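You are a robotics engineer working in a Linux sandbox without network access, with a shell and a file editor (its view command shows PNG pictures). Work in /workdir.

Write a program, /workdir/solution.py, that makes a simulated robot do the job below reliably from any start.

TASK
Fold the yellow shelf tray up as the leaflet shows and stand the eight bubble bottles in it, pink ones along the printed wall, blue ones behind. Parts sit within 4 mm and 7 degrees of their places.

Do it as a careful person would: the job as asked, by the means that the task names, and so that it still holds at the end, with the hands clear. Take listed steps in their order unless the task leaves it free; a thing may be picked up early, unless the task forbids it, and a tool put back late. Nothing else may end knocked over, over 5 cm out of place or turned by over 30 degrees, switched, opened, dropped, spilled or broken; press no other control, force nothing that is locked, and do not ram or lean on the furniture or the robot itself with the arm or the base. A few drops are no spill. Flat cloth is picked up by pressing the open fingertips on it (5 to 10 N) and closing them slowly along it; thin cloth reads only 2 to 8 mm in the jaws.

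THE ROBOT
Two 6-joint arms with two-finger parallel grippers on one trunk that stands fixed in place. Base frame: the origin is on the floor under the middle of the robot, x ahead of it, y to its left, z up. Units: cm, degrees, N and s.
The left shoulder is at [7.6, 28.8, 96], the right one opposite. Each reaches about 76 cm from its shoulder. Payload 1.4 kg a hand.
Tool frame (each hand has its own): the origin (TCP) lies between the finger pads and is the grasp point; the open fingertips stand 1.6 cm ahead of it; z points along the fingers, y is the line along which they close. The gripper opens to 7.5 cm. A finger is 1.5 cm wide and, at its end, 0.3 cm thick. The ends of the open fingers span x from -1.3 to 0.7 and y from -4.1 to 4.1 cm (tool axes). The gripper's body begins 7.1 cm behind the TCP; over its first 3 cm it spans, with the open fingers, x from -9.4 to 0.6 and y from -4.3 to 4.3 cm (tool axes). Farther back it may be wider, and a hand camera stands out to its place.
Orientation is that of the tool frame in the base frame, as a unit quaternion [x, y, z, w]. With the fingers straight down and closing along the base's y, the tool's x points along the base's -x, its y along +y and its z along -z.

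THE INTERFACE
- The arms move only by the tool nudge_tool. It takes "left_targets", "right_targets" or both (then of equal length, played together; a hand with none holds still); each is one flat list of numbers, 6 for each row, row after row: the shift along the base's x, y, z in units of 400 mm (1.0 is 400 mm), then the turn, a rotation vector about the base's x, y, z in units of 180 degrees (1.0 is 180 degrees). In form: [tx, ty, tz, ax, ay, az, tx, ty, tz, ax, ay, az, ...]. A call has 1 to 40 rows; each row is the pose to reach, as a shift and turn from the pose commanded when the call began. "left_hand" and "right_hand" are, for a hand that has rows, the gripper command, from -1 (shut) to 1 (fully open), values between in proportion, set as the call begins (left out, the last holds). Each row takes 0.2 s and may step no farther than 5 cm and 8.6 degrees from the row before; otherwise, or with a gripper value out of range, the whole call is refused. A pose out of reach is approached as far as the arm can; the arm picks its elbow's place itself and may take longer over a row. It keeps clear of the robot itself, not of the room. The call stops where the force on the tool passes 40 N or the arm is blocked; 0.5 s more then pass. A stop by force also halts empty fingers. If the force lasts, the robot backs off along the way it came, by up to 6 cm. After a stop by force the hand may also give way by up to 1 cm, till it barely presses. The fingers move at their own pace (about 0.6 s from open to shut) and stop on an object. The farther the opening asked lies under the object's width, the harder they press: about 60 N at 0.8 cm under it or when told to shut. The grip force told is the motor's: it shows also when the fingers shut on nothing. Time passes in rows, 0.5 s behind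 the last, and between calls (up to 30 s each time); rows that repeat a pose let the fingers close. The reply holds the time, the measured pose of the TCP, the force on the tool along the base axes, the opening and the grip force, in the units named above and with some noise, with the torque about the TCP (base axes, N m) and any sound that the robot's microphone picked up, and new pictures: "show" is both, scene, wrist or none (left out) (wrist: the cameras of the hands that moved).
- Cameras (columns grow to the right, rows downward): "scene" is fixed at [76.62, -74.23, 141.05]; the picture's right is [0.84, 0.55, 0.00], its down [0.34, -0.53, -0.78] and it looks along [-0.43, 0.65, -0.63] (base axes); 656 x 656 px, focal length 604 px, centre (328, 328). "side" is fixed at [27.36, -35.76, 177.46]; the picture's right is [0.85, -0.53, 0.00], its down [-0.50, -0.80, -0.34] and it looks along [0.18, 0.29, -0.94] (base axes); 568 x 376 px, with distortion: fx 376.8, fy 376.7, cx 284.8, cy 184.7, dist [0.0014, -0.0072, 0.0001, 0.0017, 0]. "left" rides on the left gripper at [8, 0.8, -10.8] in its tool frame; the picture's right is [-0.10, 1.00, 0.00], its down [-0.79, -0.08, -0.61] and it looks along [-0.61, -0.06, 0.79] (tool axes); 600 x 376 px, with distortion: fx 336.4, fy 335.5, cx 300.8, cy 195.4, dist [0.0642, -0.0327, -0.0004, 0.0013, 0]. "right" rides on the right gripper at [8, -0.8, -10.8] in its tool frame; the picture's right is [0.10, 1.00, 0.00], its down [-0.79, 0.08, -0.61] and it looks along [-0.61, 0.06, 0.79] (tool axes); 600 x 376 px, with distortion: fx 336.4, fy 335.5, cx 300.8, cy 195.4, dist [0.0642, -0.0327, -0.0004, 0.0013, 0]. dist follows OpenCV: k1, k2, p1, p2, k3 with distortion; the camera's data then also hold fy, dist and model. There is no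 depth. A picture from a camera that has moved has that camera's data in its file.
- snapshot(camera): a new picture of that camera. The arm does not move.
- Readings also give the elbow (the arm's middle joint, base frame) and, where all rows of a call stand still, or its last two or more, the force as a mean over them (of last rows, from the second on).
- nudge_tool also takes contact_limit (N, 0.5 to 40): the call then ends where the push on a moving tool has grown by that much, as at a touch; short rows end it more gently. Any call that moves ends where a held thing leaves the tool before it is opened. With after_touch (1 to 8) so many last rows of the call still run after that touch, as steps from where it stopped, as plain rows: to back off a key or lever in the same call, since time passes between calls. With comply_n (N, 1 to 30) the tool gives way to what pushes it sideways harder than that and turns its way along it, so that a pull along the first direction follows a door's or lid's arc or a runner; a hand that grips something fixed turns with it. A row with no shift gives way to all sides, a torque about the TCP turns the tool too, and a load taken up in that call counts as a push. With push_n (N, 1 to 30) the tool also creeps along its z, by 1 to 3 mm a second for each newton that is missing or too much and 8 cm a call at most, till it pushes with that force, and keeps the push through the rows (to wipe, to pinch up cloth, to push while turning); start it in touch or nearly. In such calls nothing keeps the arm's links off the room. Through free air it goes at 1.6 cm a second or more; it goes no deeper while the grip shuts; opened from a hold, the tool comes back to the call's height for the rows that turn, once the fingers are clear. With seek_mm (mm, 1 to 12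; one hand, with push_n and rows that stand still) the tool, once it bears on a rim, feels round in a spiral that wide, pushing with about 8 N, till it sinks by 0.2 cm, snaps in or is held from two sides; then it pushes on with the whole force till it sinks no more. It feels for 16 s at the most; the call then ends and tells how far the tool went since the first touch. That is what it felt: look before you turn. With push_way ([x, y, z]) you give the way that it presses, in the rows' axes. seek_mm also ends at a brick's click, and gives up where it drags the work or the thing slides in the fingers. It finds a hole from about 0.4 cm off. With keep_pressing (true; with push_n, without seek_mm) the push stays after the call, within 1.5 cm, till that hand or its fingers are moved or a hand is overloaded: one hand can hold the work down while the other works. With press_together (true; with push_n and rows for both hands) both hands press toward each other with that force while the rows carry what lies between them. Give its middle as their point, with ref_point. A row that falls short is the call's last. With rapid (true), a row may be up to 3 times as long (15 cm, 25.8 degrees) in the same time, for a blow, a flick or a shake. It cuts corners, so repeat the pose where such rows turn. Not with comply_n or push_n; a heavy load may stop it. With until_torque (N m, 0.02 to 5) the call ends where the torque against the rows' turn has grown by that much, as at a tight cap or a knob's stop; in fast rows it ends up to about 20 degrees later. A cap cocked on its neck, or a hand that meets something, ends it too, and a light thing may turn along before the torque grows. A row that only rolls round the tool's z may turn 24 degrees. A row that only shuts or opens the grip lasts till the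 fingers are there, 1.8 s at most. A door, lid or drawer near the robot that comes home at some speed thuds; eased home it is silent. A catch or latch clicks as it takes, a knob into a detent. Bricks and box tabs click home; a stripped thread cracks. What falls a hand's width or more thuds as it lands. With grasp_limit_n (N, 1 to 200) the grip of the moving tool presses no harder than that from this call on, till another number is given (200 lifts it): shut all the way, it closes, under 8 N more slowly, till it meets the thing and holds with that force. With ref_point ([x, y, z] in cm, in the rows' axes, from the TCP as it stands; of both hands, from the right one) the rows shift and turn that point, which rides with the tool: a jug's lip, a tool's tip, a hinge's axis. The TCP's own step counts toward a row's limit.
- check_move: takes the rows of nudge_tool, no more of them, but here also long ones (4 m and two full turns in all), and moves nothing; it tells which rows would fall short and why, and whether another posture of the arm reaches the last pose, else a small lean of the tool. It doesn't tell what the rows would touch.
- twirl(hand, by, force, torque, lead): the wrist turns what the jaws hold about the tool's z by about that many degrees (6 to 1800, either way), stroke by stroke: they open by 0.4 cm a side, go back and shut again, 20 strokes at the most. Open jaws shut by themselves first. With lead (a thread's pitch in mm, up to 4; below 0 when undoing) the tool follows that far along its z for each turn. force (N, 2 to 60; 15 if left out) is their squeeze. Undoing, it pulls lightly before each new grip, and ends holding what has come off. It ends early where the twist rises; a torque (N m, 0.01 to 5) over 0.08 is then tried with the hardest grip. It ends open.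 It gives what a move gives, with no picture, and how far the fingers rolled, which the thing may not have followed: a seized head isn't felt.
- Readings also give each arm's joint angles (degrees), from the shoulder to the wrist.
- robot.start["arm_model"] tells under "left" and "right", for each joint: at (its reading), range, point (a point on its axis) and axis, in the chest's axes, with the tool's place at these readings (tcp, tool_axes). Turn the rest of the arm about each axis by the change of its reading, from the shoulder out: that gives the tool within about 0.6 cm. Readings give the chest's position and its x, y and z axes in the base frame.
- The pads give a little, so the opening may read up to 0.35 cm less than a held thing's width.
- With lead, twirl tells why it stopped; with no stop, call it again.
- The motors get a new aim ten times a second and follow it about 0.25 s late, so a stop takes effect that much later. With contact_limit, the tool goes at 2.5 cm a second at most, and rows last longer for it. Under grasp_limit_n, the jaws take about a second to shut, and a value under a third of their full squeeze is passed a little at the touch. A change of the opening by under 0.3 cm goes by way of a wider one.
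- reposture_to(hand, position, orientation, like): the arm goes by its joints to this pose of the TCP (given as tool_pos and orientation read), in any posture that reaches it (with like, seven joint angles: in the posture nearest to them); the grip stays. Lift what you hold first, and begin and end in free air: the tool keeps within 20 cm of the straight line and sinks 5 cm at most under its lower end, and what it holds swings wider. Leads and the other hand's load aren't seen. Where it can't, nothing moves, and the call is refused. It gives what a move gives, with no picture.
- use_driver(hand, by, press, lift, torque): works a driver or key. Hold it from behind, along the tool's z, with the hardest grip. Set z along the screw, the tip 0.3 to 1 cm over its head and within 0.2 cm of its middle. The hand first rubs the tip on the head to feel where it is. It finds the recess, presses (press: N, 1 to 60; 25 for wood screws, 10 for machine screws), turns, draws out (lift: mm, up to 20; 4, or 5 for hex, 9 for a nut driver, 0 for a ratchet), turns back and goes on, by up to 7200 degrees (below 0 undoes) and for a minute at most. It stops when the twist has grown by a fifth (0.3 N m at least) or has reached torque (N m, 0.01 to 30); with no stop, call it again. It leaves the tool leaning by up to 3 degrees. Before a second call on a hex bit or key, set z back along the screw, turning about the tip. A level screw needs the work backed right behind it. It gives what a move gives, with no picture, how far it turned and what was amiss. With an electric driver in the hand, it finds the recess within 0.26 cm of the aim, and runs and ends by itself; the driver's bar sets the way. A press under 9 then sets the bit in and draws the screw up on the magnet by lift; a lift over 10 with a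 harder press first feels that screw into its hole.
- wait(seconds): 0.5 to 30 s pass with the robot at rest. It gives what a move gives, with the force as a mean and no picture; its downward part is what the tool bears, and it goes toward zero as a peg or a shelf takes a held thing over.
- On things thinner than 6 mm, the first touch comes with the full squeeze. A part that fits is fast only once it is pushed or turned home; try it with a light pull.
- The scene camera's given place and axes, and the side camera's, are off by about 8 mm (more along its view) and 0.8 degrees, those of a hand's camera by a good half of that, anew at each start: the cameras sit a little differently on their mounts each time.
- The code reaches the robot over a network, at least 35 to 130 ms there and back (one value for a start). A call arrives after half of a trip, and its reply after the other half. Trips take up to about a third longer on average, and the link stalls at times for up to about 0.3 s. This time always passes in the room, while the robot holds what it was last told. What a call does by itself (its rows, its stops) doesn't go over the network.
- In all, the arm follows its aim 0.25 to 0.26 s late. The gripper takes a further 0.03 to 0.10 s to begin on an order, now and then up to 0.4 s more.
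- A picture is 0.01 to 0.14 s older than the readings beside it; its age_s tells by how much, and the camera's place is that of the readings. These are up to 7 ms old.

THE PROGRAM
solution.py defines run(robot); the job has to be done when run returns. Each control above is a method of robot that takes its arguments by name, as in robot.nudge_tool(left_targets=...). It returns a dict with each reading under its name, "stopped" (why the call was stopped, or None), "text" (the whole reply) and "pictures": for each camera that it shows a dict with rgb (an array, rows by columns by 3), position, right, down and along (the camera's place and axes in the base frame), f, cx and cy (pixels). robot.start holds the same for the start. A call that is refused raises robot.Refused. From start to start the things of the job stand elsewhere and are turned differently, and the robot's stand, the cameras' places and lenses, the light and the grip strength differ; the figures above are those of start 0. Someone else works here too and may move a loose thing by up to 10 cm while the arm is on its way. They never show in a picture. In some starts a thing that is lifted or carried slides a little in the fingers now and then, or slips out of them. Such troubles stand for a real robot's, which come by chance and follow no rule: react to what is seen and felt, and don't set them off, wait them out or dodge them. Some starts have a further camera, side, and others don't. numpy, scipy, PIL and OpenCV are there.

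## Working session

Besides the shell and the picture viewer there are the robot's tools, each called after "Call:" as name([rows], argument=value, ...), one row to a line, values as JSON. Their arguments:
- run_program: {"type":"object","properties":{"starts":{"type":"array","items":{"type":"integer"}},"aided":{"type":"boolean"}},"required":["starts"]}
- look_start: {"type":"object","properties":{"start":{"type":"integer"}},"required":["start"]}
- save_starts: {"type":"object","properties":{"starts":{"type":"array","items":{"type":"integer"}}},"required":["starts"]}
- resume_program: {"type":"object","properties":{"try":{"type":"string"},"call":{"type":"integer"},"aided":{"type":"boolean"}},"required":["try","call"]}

Start 0 reads:
clock: 0.0
left_tool_pos: [32.52, 7.62, 95.21]
left_orientation: [0.005, 1.0, -0.005, 0.0]
left_force: [-0.2, 0.0, 0.2]
left_torque: [0.0, 0.0, -0.01]
left_finger_gap: 7.5
left_grasp_force: 0.1
left_joint angles: [35.8, 24.2, 0.0, 81.4, 74.1, 89.6, 35.2]
left_elbow: [16.4, 22.5, 120.09]
right_tool_pos: [24.34, -48.18, 99.03]
right_orientation: [0.004, 1.0, -0.004, -0.002]
right_force: [0.1, 0.2, 0.2]
right_torque: [-0.01, 0.02, 0.01]
right_finger_gap: 7.5
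right_grasp_force: 0.1
right_joint angles: [-38.4, 4.1, 0.0, 98.1, 77.7, 90.5, -37.9]
right_elbow: [9.01, -32.41, 122.3]
chest position: [-0.01, 0.0, 95.99]
chest axes: [[1.0, 0.0, 0.0], [0.0, 1.0, 0.0], [0.0, 0.0, 1.0]]
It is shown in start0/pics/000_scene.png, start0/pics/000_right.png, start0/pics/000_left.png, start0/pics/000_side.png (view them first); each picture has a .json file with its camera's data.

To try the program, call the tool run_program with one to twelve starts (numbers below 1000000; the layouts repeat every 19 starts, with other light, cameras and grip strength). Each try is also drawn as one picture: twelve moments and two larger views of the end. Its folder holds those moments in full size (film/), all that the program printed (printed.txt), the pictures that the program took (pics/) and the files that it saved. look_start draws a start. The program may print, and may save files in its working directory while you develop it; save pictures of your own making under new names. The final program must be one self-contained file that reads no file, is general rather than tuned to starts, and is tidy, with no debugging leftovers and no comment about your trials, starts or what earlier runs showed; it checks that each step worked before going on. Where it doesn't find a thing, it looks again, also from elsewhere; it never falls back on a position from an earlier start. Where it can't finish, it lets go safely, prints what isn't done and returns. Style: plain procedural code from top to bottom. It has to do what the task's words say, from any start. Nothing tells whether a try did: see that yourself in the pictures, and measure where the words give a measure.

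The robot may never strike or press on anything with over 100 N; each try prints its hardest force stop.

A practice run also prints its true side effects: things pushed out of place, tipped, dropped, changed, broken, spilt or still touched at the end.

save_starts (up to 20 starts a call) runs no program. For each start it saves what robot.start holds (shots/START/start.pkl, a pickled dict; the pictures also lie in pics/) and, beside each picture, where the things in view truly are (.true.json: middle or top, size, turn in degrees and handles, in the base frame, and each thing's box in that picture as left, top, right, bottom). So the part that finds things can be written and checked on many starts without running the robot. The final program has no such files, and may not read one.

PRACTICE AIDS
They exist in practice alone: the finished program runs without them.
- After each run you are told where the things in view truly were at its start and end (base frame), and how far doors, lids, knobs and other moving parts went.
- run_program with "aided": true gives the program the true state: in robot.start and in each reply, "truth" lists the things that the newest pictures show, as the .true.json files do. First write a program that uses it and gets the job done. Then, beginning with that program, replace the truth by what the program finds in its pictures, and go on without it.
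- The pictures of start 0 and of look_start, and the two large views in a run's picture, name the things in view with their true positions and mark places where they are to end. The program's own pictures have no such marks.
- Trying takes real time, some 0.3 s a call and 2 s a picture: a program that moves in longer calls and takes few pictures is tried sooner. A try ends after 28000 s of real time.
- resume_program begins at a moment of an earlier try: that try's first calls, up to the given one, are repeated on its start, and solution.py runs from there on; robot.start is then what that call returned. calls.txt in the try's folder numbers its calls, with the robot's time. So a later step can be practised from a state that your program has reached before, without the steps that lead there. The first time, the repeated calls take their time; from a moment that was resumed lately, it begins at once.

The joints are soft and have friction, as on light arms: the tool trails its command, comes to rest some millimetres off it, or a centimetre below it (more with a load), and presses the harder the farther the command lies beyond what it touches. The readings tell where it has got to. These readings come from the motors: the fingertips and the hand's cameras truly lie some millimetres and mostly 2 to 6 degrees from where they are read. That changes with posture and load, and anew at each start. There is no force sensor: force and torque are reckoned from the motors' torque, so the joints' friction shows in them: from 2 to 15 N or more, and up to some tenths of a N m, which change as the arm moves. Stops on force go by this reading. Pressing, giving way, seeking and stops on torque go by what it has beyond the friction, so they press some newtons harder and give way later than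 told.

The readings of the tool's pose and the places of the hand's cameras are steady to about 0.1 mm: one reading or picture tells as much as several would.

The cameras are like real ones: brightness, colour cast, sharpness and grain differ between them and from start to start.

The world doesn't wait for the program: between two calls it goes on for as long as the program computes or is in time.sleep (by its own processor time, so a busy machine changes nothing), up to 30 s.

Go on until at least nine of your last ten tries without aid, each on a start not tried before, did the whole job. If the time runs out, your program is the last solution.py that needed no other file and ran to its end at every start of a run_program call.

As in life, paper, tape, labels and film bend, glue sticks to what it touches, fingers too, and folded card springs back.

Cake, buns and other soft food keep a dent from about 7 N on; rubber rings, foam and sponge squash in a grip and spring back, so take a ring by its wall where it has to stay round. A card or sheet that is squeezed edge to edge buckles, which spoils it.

```bash
cd /workdir; ls -laR . | head -50; nproc; free -g; python3 -V
```

```text
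.:
total 16
drwxr-xr-x  4 agent agent 4096 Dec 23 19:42 .
drwxr-xr-x 22 root  root  4096 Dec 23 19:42 ..
drwxr-xr-x  2 agent agent 4096 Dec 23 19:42 pics
drwxr-xr-x  3 agent agent 4096 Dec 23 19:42 start0

./pics:
total 8
drwxr-xr-x 2 agent agent 4096 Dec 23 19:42 .
drwxr-xr-x 4 agent agent 4096 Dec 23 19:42 ..

./start0:
total 12
drwxr-xr-x 3 agent agent 4096 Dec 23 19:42 .
drwxr-xr-x 4 agent agent 4096 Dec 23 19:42 ..
drwxr-xr-x 2 agent agent 4096 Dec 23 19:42 pics

./start0/pics:
total 1520
drwxr-xr-x 2 agent agent   4096 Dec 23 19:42 .
drwxr-xr-x 3 agent agent   4096 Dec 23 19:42 ..
-rw-r--r-- 1 agent agent    276 Jan  1  1970 000_left.json
-rw-r--r-- 1 agent agent 289926 Jan  1  1970 000_left.png
-rw-r--r-- 1 agent agent    276 Jan  1  1970 000_right.json
-rw-r--r-- 1 agent agent 293955 Jan  1  1970 000_right.png
-rw-r--r-- 1 agent agent    195 Jan  1  1970 000_scene.json
-rw-r--r-- 1 agent agent 642642 Jan  1  1970 000_scene.png
-rw-r--r-- 1 agent agent    274 Jan  1  1970 000_side.json
-rw-r--r-- 1 agent agent 300190 Jan  1  1970 000_side.png
2
               total        used        free      shared  buff/cache   available
Mem:               3           0           3           0           0           3
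Swap:              0           0           0
Python 3.13.15
```

View /workdir/start0/pics/000_scene.png

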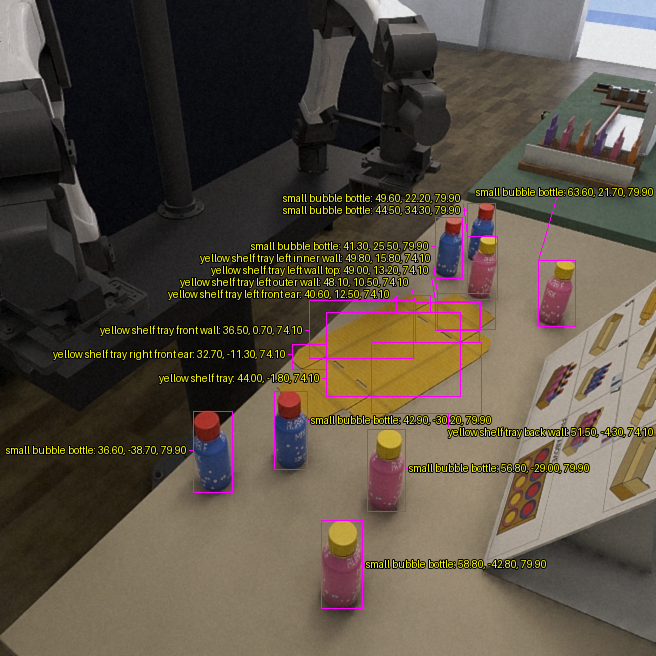

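View /workdir/start0/pics/000_right.png

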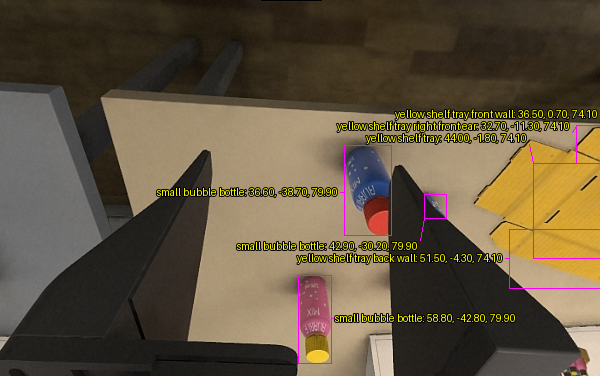

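View /workdir/start0/pics/000_left.png

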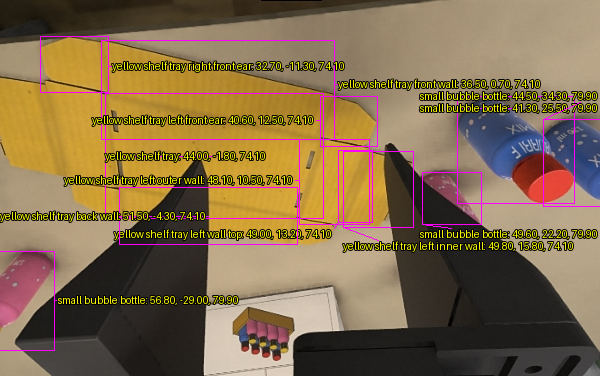

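View /workdir/start0/pics/000_side.png

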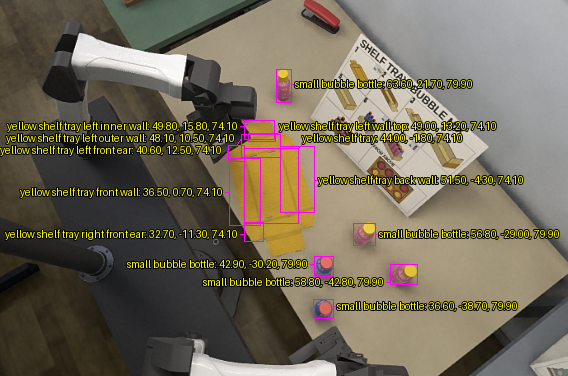

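Call:
save_starts(starts=[0,1,2,3,4,5,6,7,8,9,10,11,12,13,14,15,16,17,18])

```text
shots/0: start.pkl, pics/000_scene.true.json, pics/000_right.true.json, pics/000_left.true.json, pics/000_side.true.json
shots/1: start.pkl, pics/000_scene.true.json, pics/000_right.true.json, pics/000_left.true.json, pics/000_side.true.json
shots/2: start.pkl, pics/000_scene.true.json, pics/000_right.true.json, pics/000_left.true.json, pics/000_side.true.json
shots/3: start.pkl, pics/000_scene.true.json, pics/000_right.true.json, pics/000_left.true.json, pics/000_side.true.json
shots/4: start.pkl, pics/000_scene.true.json, pics/000_right.true.json, pics/000_left.true.json, pics/000_side.true.json
shots/5: start.pkl, pics/000_scene.true.json, pics/000_right.true.json, pics/000_left.true.json, pics/000_side.true.json
shots/6: start.pkl, pics/000_scene.true.json, pics/000_right.true.json, pics/000_left.true.json, pics/000_side.true.json
shots/7: start.pkl, pics/000_scene.true.json, pics/000_right.true.json, pics/000_left.true.json, pics/000_side.true.json
shots/8: start.pkl, pics/000_scene.true.json, pics/000_right.true.json, pics/000_left.true.json, pics/000_side.true.json
shots/9: start.pkl, pics/000_scene.true.json, pics/000_right.true.json, pics/000_left.true.json, pics/000_side.true.json
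shots/10: start.pkl, pics/000_scene.true.json, pics/000_right.true.json, pics/000_left.true.json, pics/000_side.true.json
shots/11: start.pkl, pics/000_scene.true.json, pics/000_right.true.json, pics/000_left.true.json, pics/000_side.true.json
shots/12: start.pkl, pics/000_scene.true.json, pics/000_right.true.json, pics/000_left.true.json, pics/000_side.true.json
shots/13: start.pkl, pics/000_scene.true.json, pics/000_right.true.json, pics/000_left.true.json, pics/000_side.true.json
shots/14: start.pkl, pics/000_scene.true.json, pics/000_right.true.json, pics/000_left.true.json, pics/000_side.true.json
shots/15: start.pkl, pics/000_scene.true.json, pics/000_right.true.json, pics/000_left.true.json, pics/000_side.true.json
shots/16: start.pkl, pics/000_scene.true.json, pics/000_right.true.json, pics/000_left.true.json, pics/000_side.true.json
shots/17: start.pkl, pics/000_scene.true.json, pics/000_right.true.json, pics/000_left.true.json, pics/000_side.true.json
shots/18: start.pkl, pics/000_scene.true.json, pics/000_right.true.json, pics/000_left.true.json, pics/000_side.true.json
```

```bash
cd /workdir; cat start0/pics/*.json; pip list 2>/dev/null
```

```text
{"position": [24.46, 8.56, 105.96], "right": [0.1075, 0.9942, -0.0075], "down": [0.7855, -0.0803, 0.6136], "along": [0.6094, -0.0718, -0.7896], "f": 336.4, "cx": 300.8, "cy": 195.4, "fy": 335.5, "dist": [0.0642, -0.0327, -0.0004, 0.0013, 0], "model": "radial", "age_s": 0.133}{"position": [16.38, -48.87, 109.79], "right": [-0.0892, 0.996, -0.0063], "down": [0.7891, 0.0745, 0.6097], "along": [0.6078, 0.0494, -0.7925], "f": 336.4, "cx": 300.8, "cy": 195.4, "fy": 335.5, "dist": [0.0642, -0.0327, -0.0004, 0.0013, 0], "model": "radial", "age_s": 0.108}{"position": [76.62, -74.23, 141.05], "right": [0.837, 0.5472, 0.0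], "down": [0.3433, -0.5251, -0.7788], "along": [-0.4262, 0.6518, -0.6273], "f": 603.5, "cx": 328.0, "cy": 328.0, "age_s": 0.118}{"position": [27.36, -35.76, 177.46], "right": [0.8472, -0.5312, 0.0], "down": [-0.4998, -0.797, -0.3391], "along": [0.1801, 0.2873, -0.9408], "f": 376.8, "cx": 284.8, "cy": 184.7, "fy": 376.7, "dist": [0.0014, -0.0072, 0.0001, 0.0017, 0], "model": "radial", "age_s": 0.112}
```

```bash
cd /workdir; ls -R shots/0; cat shots/0/pics/000_scene.true.json; python3 -c "
import pickle
d=pickle.load(open('shots/0/start.pkl','rb'))
for k,v in d.items():
    if k=='pictures':
        for c,p in v.items(): print(c,{a:(b if a!='rgb' else b.shape) for a,b in p.items()})
    else: print(k,':',v)
"; python3 -c "
import numpy, scipy, cv2, PIL; print(numpy.__version__, scipy.__version__, cv2.__version__, PIL.__version__)
try:
    import matplotlib; print('mpl')
except Exception as e: print(e)
"
```

```text
shots/0:
pics
start.pkl

shots/0/pics:
000_left.json
000_left.png
000_left.true.json
000_right.json
000_right.png
000_right.true.json
000_scene.json
000_scene.png
000_scene.true.json
000_side.json
000_side.png
000_side.true.json
{"time_s": 0.0, "things": [{"name": "yellow shelf tray", "centre": [44.0, -1.8, 74.1], "size": [21.0, 10.9, 0.3], "yaw": -108.0, "tilt": 0, "foot_top_z": [74.0, 74.3], "box": [326, 312, 460, 396]}, {"name": "small bubble bottle", "centre": [41.3, 25.5, 79.9], "size": [4.3, 4.3, 11.8], "yaw": 4.0, "tilt": 0, "foot_top_z": [74.0, 85.8], "box": [435, 217, 462, 278]}, {"name": "small bubble bottle", "centre": [42.9, -30.2, 79.9], "size": [4.3, 4.3, 11.8], "yaw": 167.0, "tilt": 0, "foot_top_z": [74.0, 85.8], "box": [274, 391, 307, 469]}, {"name": "small bubble bottle", "centre": [44.5, 34.3, 79.9], "size": [4.3, 4.3, 11.8], "yaw": 35.0, "tilt":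 0, "foot_top_z": [74.0, 85.8], "box": [467, 203, 495, 261]}, {"name": "small bubble bottle", "centre": [36.6, -38.7, 79.9], "size": [4.3, 4.3, 11.8], "yaw": 72.0, "tilt": 0, "foot_top_z": [74.0, 85.8], "box": [193, 411, 232, 492]}, {"name": "small bubble bottle", "centre": [56.8, -29.0, 79.9], "size": [4.3, 4.3, 11.8], "yaw": 7.0, "tilt": 0, "foot_top_z": [74.0, 85.8], "box": [367, 429, 405, 511]}, {"name": "small bubble bottle", "centre": [49.6, 22.2, 79.9], "size": [4.3, 4.3, 11.8], "yaw": -28.0, "tilt": 0, "foot_top_z": [74.0, 85.8], "box": [467, 236, 497, 299]}, {"name": "small bubble bottle", "centre": [58.8, -42.8, 79.9], "size": [4.3, 4.3, 11.8], "yaw": 13.0, "tilt": 0, "foot_top_z": [74.0, 85.8], "box": [321, 520, 362, 608]}, {"name": "small bubble bottle", "centre": [63.6, 21.7, 79.9], "size": [4.3, 4.3, 11.8], "yaw": 69.0, "tilt": 0, "foot_top_z": [74.0, 85.8], "box": [538, 260, 575, 326]}, {"name": "yellow shelf tray front wall", "centre": [36.5, 0.7, 74.1], "moves": "turns", "axis": [0.31, 0.95, 0.0], "pivot": [38.8, -0.1, 74.1], "now": -0.0, "shut_open": [90.0, 0.0], "box": [309, 300, 413, 358]}, {"name": "yellow shelf tray left front ear", "centre": [40.6, 12.5, 74.1], "handles": [[41.5, 14.2, 74.1]], "moves": "turns", "axis": [0.95, -0.31, 0.0], "pivot": [39.6, 10.4, 74.1], "now": -0.0, "shut_open": [90.0, 0.0], "box": [396, 295, 430, 312]}, {"name": "yellow shelf tray left outer wall", "centre": [48.1, 10.5, 74.1], "moves": "turns", "axis": [0.95, -0.31, 0.0], "pivot": [47.3, 8.2, 74.1], "now": 0.0, "shut_open": [90.0, 0.0], "box": [415, 302, 479, 342]}, {"name": "yellow shelf tray left wall top", "centre": [49.0, 13.2, 74.1], "moves": "turns", "axis": [0.95, -0.31, 0.0], "pivot": [48.8, 12.8, 74.1], "now": -0.0, "shut_open": [90.0, 0.0], "box": [435, 301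, 480, 330]}, {"name": "yellow shelf tray left inner wall", "centre": [49.8, 15.8, 74.1], "handles": [[50.3, 17.3, 74.1]], "moves": "turns", "axis": [0.95, -0.31, 0.0], "pivot": [49.1, 13.5, 74.1], "now": -0.0, "shut_open": [90.0, 0.0], "box": [437, 293, 495, 329]}, {"name": "yellow shelf tray right front ear", "centre": [32.7, -11.3, 74.1], "handles": [[32.5, -13.2, 74.1]], "moves": "turns", "axis": [-0.95, 0.31, 0.0], "pivot": [33.2, -9.0, 74.1], "now": 0.0, "shut_open": [90.0, 0.0], "box": [292, 344, 326, 369]}, {"name": "yellow shelf tray back wall", "centre": [51.5, -4.3, 74.1], "moves": "turns", "axis": [-0.31, -0.95, 0.0], "pivot": [49.2, -3.5, 74.1], "now": -0.0, "shut_open": [90.0, 0.0], "box": [371, 342, 481, 413]}]}stopped : None
text : clock: 0.0
left_tool_pos: [32.52, 7.62, 95.21]
left_orientation: [0.005, 1.0, -0.005, 0.0]
left_force: [-0.2, 0.0, 0.2]
left_torque: [0.0, 0.0, -0.01]
left_finger_gap: 7.5
left_grasp_force: 0.1
left_joint angles: [35.8, 24.2, 0.0, 81.4, 74.1, 89.6, 35.2]
left_elbow: [16.4, 22.5, 120.09]
right_tool_pos: [24.34, -48.18, 99.03]
right_orientation: [0.004, 1.0, -0.004, -0.002]
right_force: [0.1, 0.2, 0.2]
right_torque: [-0.01, 0.02, 0.01]
right_finger_gap: 7.5
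right_grasp_force: 0.1
right_joint angles: [-38.4, 4.1, 0.0, 98.1, 77.7, 90.5, -37.9]
right_elbow: [9.01, -32.41, 122.3]
chest position: [-0.01, 0.0, 95.99]
chest axes: [[1.0, 0.0, 0.0], [0.0, 1.0, 0.0], [0.0, 0.0, 1.0]]
clock : 0.0
left_tool_pos : [32.52, 7.62, 95.21]
left_orientation : [0.005, 1.0, -0.005, 0.0]
left_force : [-0.2, 0.0, 0.2]
left_torque : [0.0, 0.0, -0.01]
left_finger_gap : 7.5
left_grasp_force : 0.1
left_joint angles : [35.8, 24.2, 0.0, 81.4, 74.1, 89.6, 35.2]
left_elbow : [16.4, 22.5, 120.09]
right_tool_pos : [24.34, -48.18, 99.03]
right_orientation : [0.004, 1.0, -0.004, -0.002]
right_force : [0.1, 0.2, 0.2]
right_torque : [-0.01, 0.02, 0.01]
right_finger_gap : 7.5
right_grasp_force : 0.1
right_joint angles : [-38.4, 4.1, 0.0, 98.1, 77.7, 90.5, -37.9]
right_elbow : [9.01, -32.41, 122.3]
chest position : [-0.01, 0.0, 95.99]
chest axes : [[1.0, 0.0, 0.0], [0.0, 1.0, 0.0], [0.0, 0.0, 1.0]]
scene {'position': array([ 76.62, -74.23, 141.05]), 'right': array([0.837 , 0.5472, 0.    ]), 'down': array([ 0.3433, -0.5251, -0.7788]), 'along': array([-0.4262,  0.6518, -0.6273]), 'f': 603.5, 'cx': 328.0, 'cy': 328.0, 'age_s': 0.118, 'rgb': (656, 656, 3)}
right {'position': array([ 16.38, -48.87, 109.79]), 'right': array([-0.0892,  0.996 , -0.0063]), 'down': array([0.7891, 0.0745, 0.6097]), 'along': array([ 0.6078,  0.0494, -0.7925]), 'f': 336.4, 'cx': 300.8, 'cy': 195.4, 'fy': 335.5, 'dist': array([ 0.0642, -0.0327, -0.0004,  0.0013,  0.    ]), 'model': 'radial', 'age_s': 0.108, 'rgb': (376, 600, 3)}
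left {'position': array([ 24.46,   8.56, 105.96]), 'right': array([ 0.1075,  0.9942, -0.0075]), 'down': array([ 0.7855, -0.0803,  0.6136]), 'along': array([ 0.6094, -0.0718, -0.7896]), 'f': 336.4, 'cx': 300.8, 'cy': 195.4, 'fy': 335.5, 'dist': array([ 0.0642, -0.0327, -0.0004,  0.0013,  0.    ]), 'model': 'radial', 'age_s': 0.133, 'rgb': (376, 600, 3)}
side {'position': array([ 27.36, -35.76, 177.46]), 'right': array([ 0.8472, -0.5312,  0.    ]), 'down': array([-0.4998, -0.797 , -0.3391]), 'along': array([ 0.1801,  0.2873, -0.9408]), 'f': 376.8, 'cx': 284.8, 'cy': 184.7, 'fy': 376.7, 'dist': array([ 0.0014, -0.0072,  0.0001,  0.0017,  0.    ]), 'model': 'radial', 'age_s': 0.112, 'rgb': (376, 568, 3)}
arm_model : {'left': {'at': [35.8, 24.23, 0.0, 81.38, 74.07, 89.62, 35.19], 'range': [[-148.0, 173.0], [-88.0, 118.0], [0.0, 0.0], [2.0, 175.0], [-88.0, 88.0], [2.0, 178.0], [-118.0, 118.0]], 'point': [[6.0, 30.0, -4.09], [7.62, 28.83, 0.0], [7.62, 28.83, 0.0], [16.41, 22.49, 24.07], [36.86, 7.74, 23.26], [40.1, 5.41, 15.88], [36.89, 7.69, 12.33]], 'axis': [[0.0, 0.0, -1.0], [0.5849, 0.8111, 0.0], [0.0, 0.0, 0.0], [0.5849, 0.8111, 0.0], [0.5849, 0.8111, 0.0], [0.8111, -0.5849, 0.0054], [-0.0005, 0.0086, 1.0]], 'slides': [False, False, False, False, False, False, False], 'tcp': [32.5, 7.63, -0.78], 'tool_axes': [[-0.9999, 0.0107, -0.0006], [0.0107, 0.9999, -0.0086], [0.0005, -0.0086, -1.0]]}, 'right': {'at': [-38.43, 4.07, 0.0, 98.06, 77.72, 90.46, -37.92], 'range': [[-148.0, 173.0], [-88.0, 118.0], [0.0, 0.0], [2.0, 175.0], [-88.0, 88.0], [2.0, 178.0], [-118.0, 118.0]], 'point': [[6.0, -30.0, -4.09], [7.57, -31.24, 0.0], [7.57, -31.24, 0.0], [9.04, -32.41, 26.33], [28.79, -48.08, 27.05], [31.9, -50.55, 19.66], [28.79, -48.12, 16.12]], 'axis': [[0.0, 0.0, 1.0], [0.6216, 0.7833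, 0.0], [0.0, 0.0, 0.0], [0.6216, 0.7833, 0.0], [0.6216, 0.7833, 0.0], [-0.7833, 0.6216, -0.0025], [-0.003, -0.0079, -1.0]], 'slides': [False, False, False, False, False, False, False], 'tcp': [24.35, -48.18, 3.03], 'tool_axes': [[-1.0, 0.009, 0.003], [0.009, 0.9999, -0.0079], [-0.003, -0.0079, -1.0]]}}
2.3.5 1.16.1 4.12.0 12.3.0
No module named 'matplotlib'
```

```bash
cd /workdir; python3 -c "
import pickle,cv2,numpy as np
for s in [0]:
    d=pickle.load(open(f'shots/{s}/start.pkl','rb'))
    for c,p in d['pictures'].items():
        im=cv2.resize(p['rgb'][:,:,::-1],None,fx=2,fy=2,interpolation=cv2.INTER_CUBIC)
        cv2.imwrite(f'pics/s{s}_{c}.png',im)
ims=[]
for s in range(19):
    d=pickle.load(open(f'shots/{s}/start.pkl','rb'))
    print(s,list(d['pictures']),d['left_tool_pos'],d['right_tool_pos'],d['chest position'],d['pictures']['scene']['position'],d['pictures']['scene']['rgb'].shape,d['pictures']['scene']['f'])
    ims.append(cv2.resize(d['pictures']['scene']['rgb'][:,:,::-1],(480,480),interpolation=cv2.INTER_AREA))
ims.append(ims[0]*0)
cv2.imwrite('pics/all1.png',np.vstack([np.hstack(ims[i*4:i*4+4]) for i in range(3)]))
cv2.imwrite('pics/all2.png',np.vstack([np.hstack(ims[i*4:i*4+4]) for i in range(3,5)]))
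"
python3 -c "
import json,glob
for s in range(19):
    T={}
    B=set()
    for f in glob.glob(f'/workdir/shots/{s}/pics/*.true.json'):
        for t in json.load(open(f))['things']:
            if 'bottle' in t['name']: B.add((tuple(t['centre']),tuple(t['size'])))
            else: T[t['name']]=t
    t=T['yellow shelf tray']
    print(s,t['centre'],t['size'],t['yaw'],[n for n in T if 'yellow' not in n],len(T),sorted([b[0][:2] for b in B]),set(b[1] for b in B))
"
```

```text
0 ['scene', 'right', 'left', 'side'] [32.52, 7.62, 95.21] [24.34, -48.18, 99.03] [-0.01, 0.0, 95.99] [ 76.62 -74.23 141.05] (656, 656, 3) 603.5
1 ['scene', 'right', 'left', 'side'] [34.8, 49.73, 95.04] [33.95, -20.23, 95.18] [-0.01, -0.01, 96.01] [ 67.57 -73.46 144.2 ] (656, 656, 3) 573.2
2 ['scene', 'right', 'left', 'side'] [33.71, 20.92, 95.16] [39.99, -29.87, 95.12] [-0.01, 0.01, 96.0] [ -6.41 -34.08 165.46] (656, 656, 3) 647.1
3 ['scene', 'right', 'left', 'side'] [27.5, 43.43, 98.15] [34.05, -20.01, 97.64] [0.01, -0.0, 95.99] [ 46.11  60.86 161.36] (656, 656, 3) 652.1
4 ['scene', 'right', 'left', 'side'] [24.7, 47.93, 102.02] [27.36, -44.53, 99.92] [0.0, -0.02, 96.0] [ 39.14 -57.57 169.86] (656, 656, 3) 599.7
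5 ['scene', 'right', 'left', 'side'] [29.83, 15.33, 98.01] [30.94, -29.97, 97.9] [-0.02, -0.01, 96.02] [ 64.21  52.56 168.4 ] (656, 656, 3) 586.6
6 ['scene', 'right', 'left', 'side'] [32.51, 7.79, 95.22] [33.64, -25.34, 101.01] [0.0, 0.01, 96.0] [ 76.08  48.68 145.21] (656, 656, 3) 652.3
7 ['scene', 'right', 'left', 'side'] [32.13, 23.24, 101.48] [30.89, -29.85, 101.36] [0.01, -0.01, 96.02] [  8.63  75.8  150.02] (656, 656, 3) 628.6
8 ['scene', 'right', 'left', 'side'] [35.36, 17.9, 95.16] [26.57, -45.33, 101.68] [-0.02, -0.0, 96.0] [-12.73  91.44 223.94] (656, 656, 3) 901.2
9 ['scene', 'right', 'left', 'side'] [25.2, 47.49, 99.98] [34.03, -50.78, 95.16] [-0.01, -0.0, 95.99] [ 34.25  57.78 168.38] (656, 656, 3) 650.4
10 ['scene', 'right', 'left', 'side'] [35.01, 18.74, 95.18] [30.02, -14.76, 97.83] [0.02, -0.0, 96.0] [ 54.15 -67.58 158.93] (656, 656, 3) 626.0
11 ['scene', 'right', 'left', 'side'] [26.6, 6.34, 97.63] [33.23, -21.32, 97.48] [0.02, -0.02, 95.98] [-22.95  81.62 159.44] (656, 656, 3) 901.2
12 ['scene', 'right', 'left', 'side'] [34.54, 19.51, 95.17] [31.76, -10.76, 95.17] [-0.01, 0.02, 96.0] [ 83.87 -70.37 142.3 ] (656, 656, 3) 538.1
13 ['scene', 'right', 'left', 'side'] [29.69, 16.25, 102.49] [39.8, -29.88, 88.71] [0.01, 0.0, 96.01] [ 59.69  81.24 136.66] (656, 656, 3) 849.5
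14 ['scene', 'right', 'left', 'side'] [23.07, 49.54, 97.99] [31.67, -10.61, 95.25] [-0.01, -0.01, 96.0] [ 67.47 -65.83 138.55] (656, 656, 3) 553.2
15 ['scene', 'right', 'left', 'side'] [27.46, 43.55, 97.56] [30.1, -55.53, 95.25] [-0.01, 0.01, 95.98] [ 21.44  47.01 168.61] (656, 656, 3) 684.3
16 ['scene', 'right', 'left', 'side'] [31.81, 10.45, 97.76] [31.96, -23.31, 100.33] [-0.0, 0.01, 95.99] [ 71.38 -44.61 168.28] (656, 656, 3) 548.4
17 ['scene', 'right', 'left', 'side'] [32.71, 7.59, 95.2] [21.81, -50.47, 99.03] [-0.01, -0.01, 95.99] [ -7.33  97.06 207.93] (656, 656, 3) 901.2
18 ['scene', 'right', 'left', 'side'] [29.49, 40.39, 94.92] [31.96, -23.3, 95.16] [-0.02, -0.02, 96.0] [ 78.03  35.12 163.65] (656, 656, 3) 643.4
0 [44.0, -1.8, 74.1] [21.0, 10.9, 0.3] -108.0 [] 8 [(36.6, -38.7), (41.3, 25.5), (42.9, -30.2), (44.5, 34.3), (49.6, 22.2), (56.8, -29.0), (58.8, -42.8), (63.6, 21.7)] {(4.3, 4.3, 11.8)}
1 [44.5, -2.1, 74.1] [21.0, 10.9, 0.3] -109.0 [] 8 [(36.2, 18.0), (37.3, -36.8), (40.6, 32.6), (42.5, -44.1), (47.4, -34.2), (54.5, 26.1), (59.7, -33.3), (64.0, 30.8)] {(4.3, 4.3, 11.8)}
2 [36.9, 9.8, 74.1] [21.0, 10.9, 0.3] -101.0 [] 8 [(25.3, 26.2), (26.2, -33.7), (26.9, 47.7), (28.5, -23.7), (33.6, -32.7), (42.7, -20.7), (43.5, 39.9), (48.4, 27.0)] {(4.3, 4.3, 11.8)}
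3 [48.2, -2.2, 74.1] [21.0, 10.9, 0.3] -77.0 [] 8 [(36.2, 14.2), (38.0, -37.0), (38.5, 32.1), (42.4, -44.9), (42.7, 24.4), (55.4, -50.1), (57.8, -27.6), (64.5, 28.2)] {(4.3, 4.3, 11.8)}
4 [48.9, 7.8, 74.1] [21.0, 10.9, 0.3] -65.0 [] 5 [(36.8, 36.1), (40.0, -19.9), (40.9, 49.3), (44.9, -38.5), (52.0, -22.8), (57.6, -32.4), (58.7, 30.4), (62.1, 38.5)] {(4.3, 4.3, 11.8)}
5 [31.8, 4.7, 74.1] [21.0, 10.9, 0.3] -99.0 [] 8 [(20.5, 18.7), (22.9, -41.5), (27.7, -31.1), (28.9, 32.7), (35.6, -28.0), (42.5, 30.4), (47.6, 39.1), (50.2, -37.7)] {(4.3, 4.3, 11.8)}
6 [41.6, -8.6, 74.1] [21.0, 10.9, 0.3] -94.0 [] 8 [(31.3, -30.0), (31.7, 32.2), (32.2, -43.9), (33.7, 24.2), (43.2, 23.1), (44.2, -43.7), (46.5, -34.3), (56.8, 24.8)] {(4.3, 4.3, 11.8)}
7 [37.9, 13.0, 74.1] [21.0, 10.9, 0.3] -66.0 [] 8 [(26.8, 35.5), (28.8, -27.5), (29.7, 42.5), (32.6, -17.4), (34.9, 52.3), (45.3, -17.2), (46.8, 42.5), (49.4, -33.4)] {(4.3, 4.3, 11.8)}
8 [46.4, 6.6, 74.1] [21.0, 10.9, 0.3] -59.0 [] 8 [(31.6, -22.3), (33.0, 31.6), (38.5, 44.4), (39.1, -37.4), (46.1, 32.1), (48.8, -37.5), (50.3, -22.1), (55.3, 23.5)] {(4.3, 4.3, 11.8)}
9 [48.9, 0.3, 74.1] [21.0, 10.9, 0.3] -76.0 ['lane divider', 'divider holder'] 6 [(35.4, 29.1), (38.8, 36.5), (40.8, -36.7), (41.8, -23.0), (47.8, -36.8), (60.6, 34.0), (62.1, -27.0), (62.8, 43.2)] {(4.3, 4.3, 11.8)}
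10 [49.1, 4.1, 74.1] [21.0, 10.9, 0.3] -86.0 [] 8 [(36.4, -41.8), (36.8, 25.4), (38.8, 34.8), (41.9, -31.2), (52.5, -32.3), (55.2, 22.7), (56.1, -44.7), (61.7, 42.1)] {(4.3, 4.3, 11.8)}
11 [43.7, -1.5, 74.1] [21.0, 10.9, 0.3] -105.0 [] 8 [(31.1, 29.7), (32.0, -34.3), (32.7, 19.4), (37.9, -46.6), (41.6, 21.9), (44.8, 28.5), (57.1, -29.0), (57.2, -39.9)] {(4.3, 4.3, 11.8)}
12 [41.3, 5.9, 74.1] [21.0, 10.9, 0.3] -96.0 [] 8 [(30.9, 36.8), (32.3, 43.9), (32.9, -22.4), (36.4, -37.4), (38.5, 32.4), (43.8, -26.0), (56.7, 45.2), (57.7, -31.5)] {(4.3, 4.3, 11.8)}
13 [36.8, 2.6, 74.1] [21.0, 10.9, 0.3] -97.0 [] 8 [(22.1, 28.5), (23.3, -21.9), (24.1, -30.9), (25.0, 42.1), (30.7, 27.5), (30.8, -37.1), (39.7, -32.1), (44.0, 31.3)] {(4.3, 4.3, 11.8)}
14 [36.7, 7.4, 74.1] [21.0, 10.9, 0.3] -78.0 [] 8 [(26.6, -20.0), (27.5, 41.5), (31.0, -33.0), (33.3, 34.7), (34.7, -21.2), (49.3, -18.3), (51.7, 29.9), (53.3, 49.0)] {(4.3, 4.3, 11.8)}
15 [50.7, -2.4, 74.1] [21.0, 10.9, 0.3] -97.0 ['lane divider'] 5 [(35.7, 20.1), (36.6, -32.6), (36.7, -45.6), (40.0, 32.3), (53.1, 24.0), (53.3, -42.9), (53.4, -32.4), (62.8, 25.9)] {(4.3, 4.3, 11.8)}
16 [36.7, -2.9, 74.1] [21.0, 10.9, 0.3] -114.0 [] 8 [(30.9, 24.4), (32.3, -44.1), (32.6, -31.3), (32.9, 38.2), (38.6, 30.6), (40.3, -44.4), (44.0, -29.8), (47.7, 17.5)] {(4.3, 4.3, 11.8)}
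17 [51.9, -10.3, 74.1] [21.0, 10.9, 0.3] -89.0 [] 8 [(37.8, 31.7), (41.8, -38.3), (42.8, 19.6), (44.7, 26.9), (46.4, -52.6), (49.1, -38.1), (60.8, 14.3), (62.7, -47.3)] {(4.3, 4.3, 11.8)}
18 [37.7, -10.1, 74.1] [21.0, 10.9, 0.3] -69.0 [] 8 [(32.1, -52.9), (33.1, 29.6), (35.7, -40.1), (37.6, 20.0), (43.8, -41.3), (48.4, 30.6), (50.0, 17.3), (57.5, -33.6)] {(4.3, 4.3, 11.8)}
```

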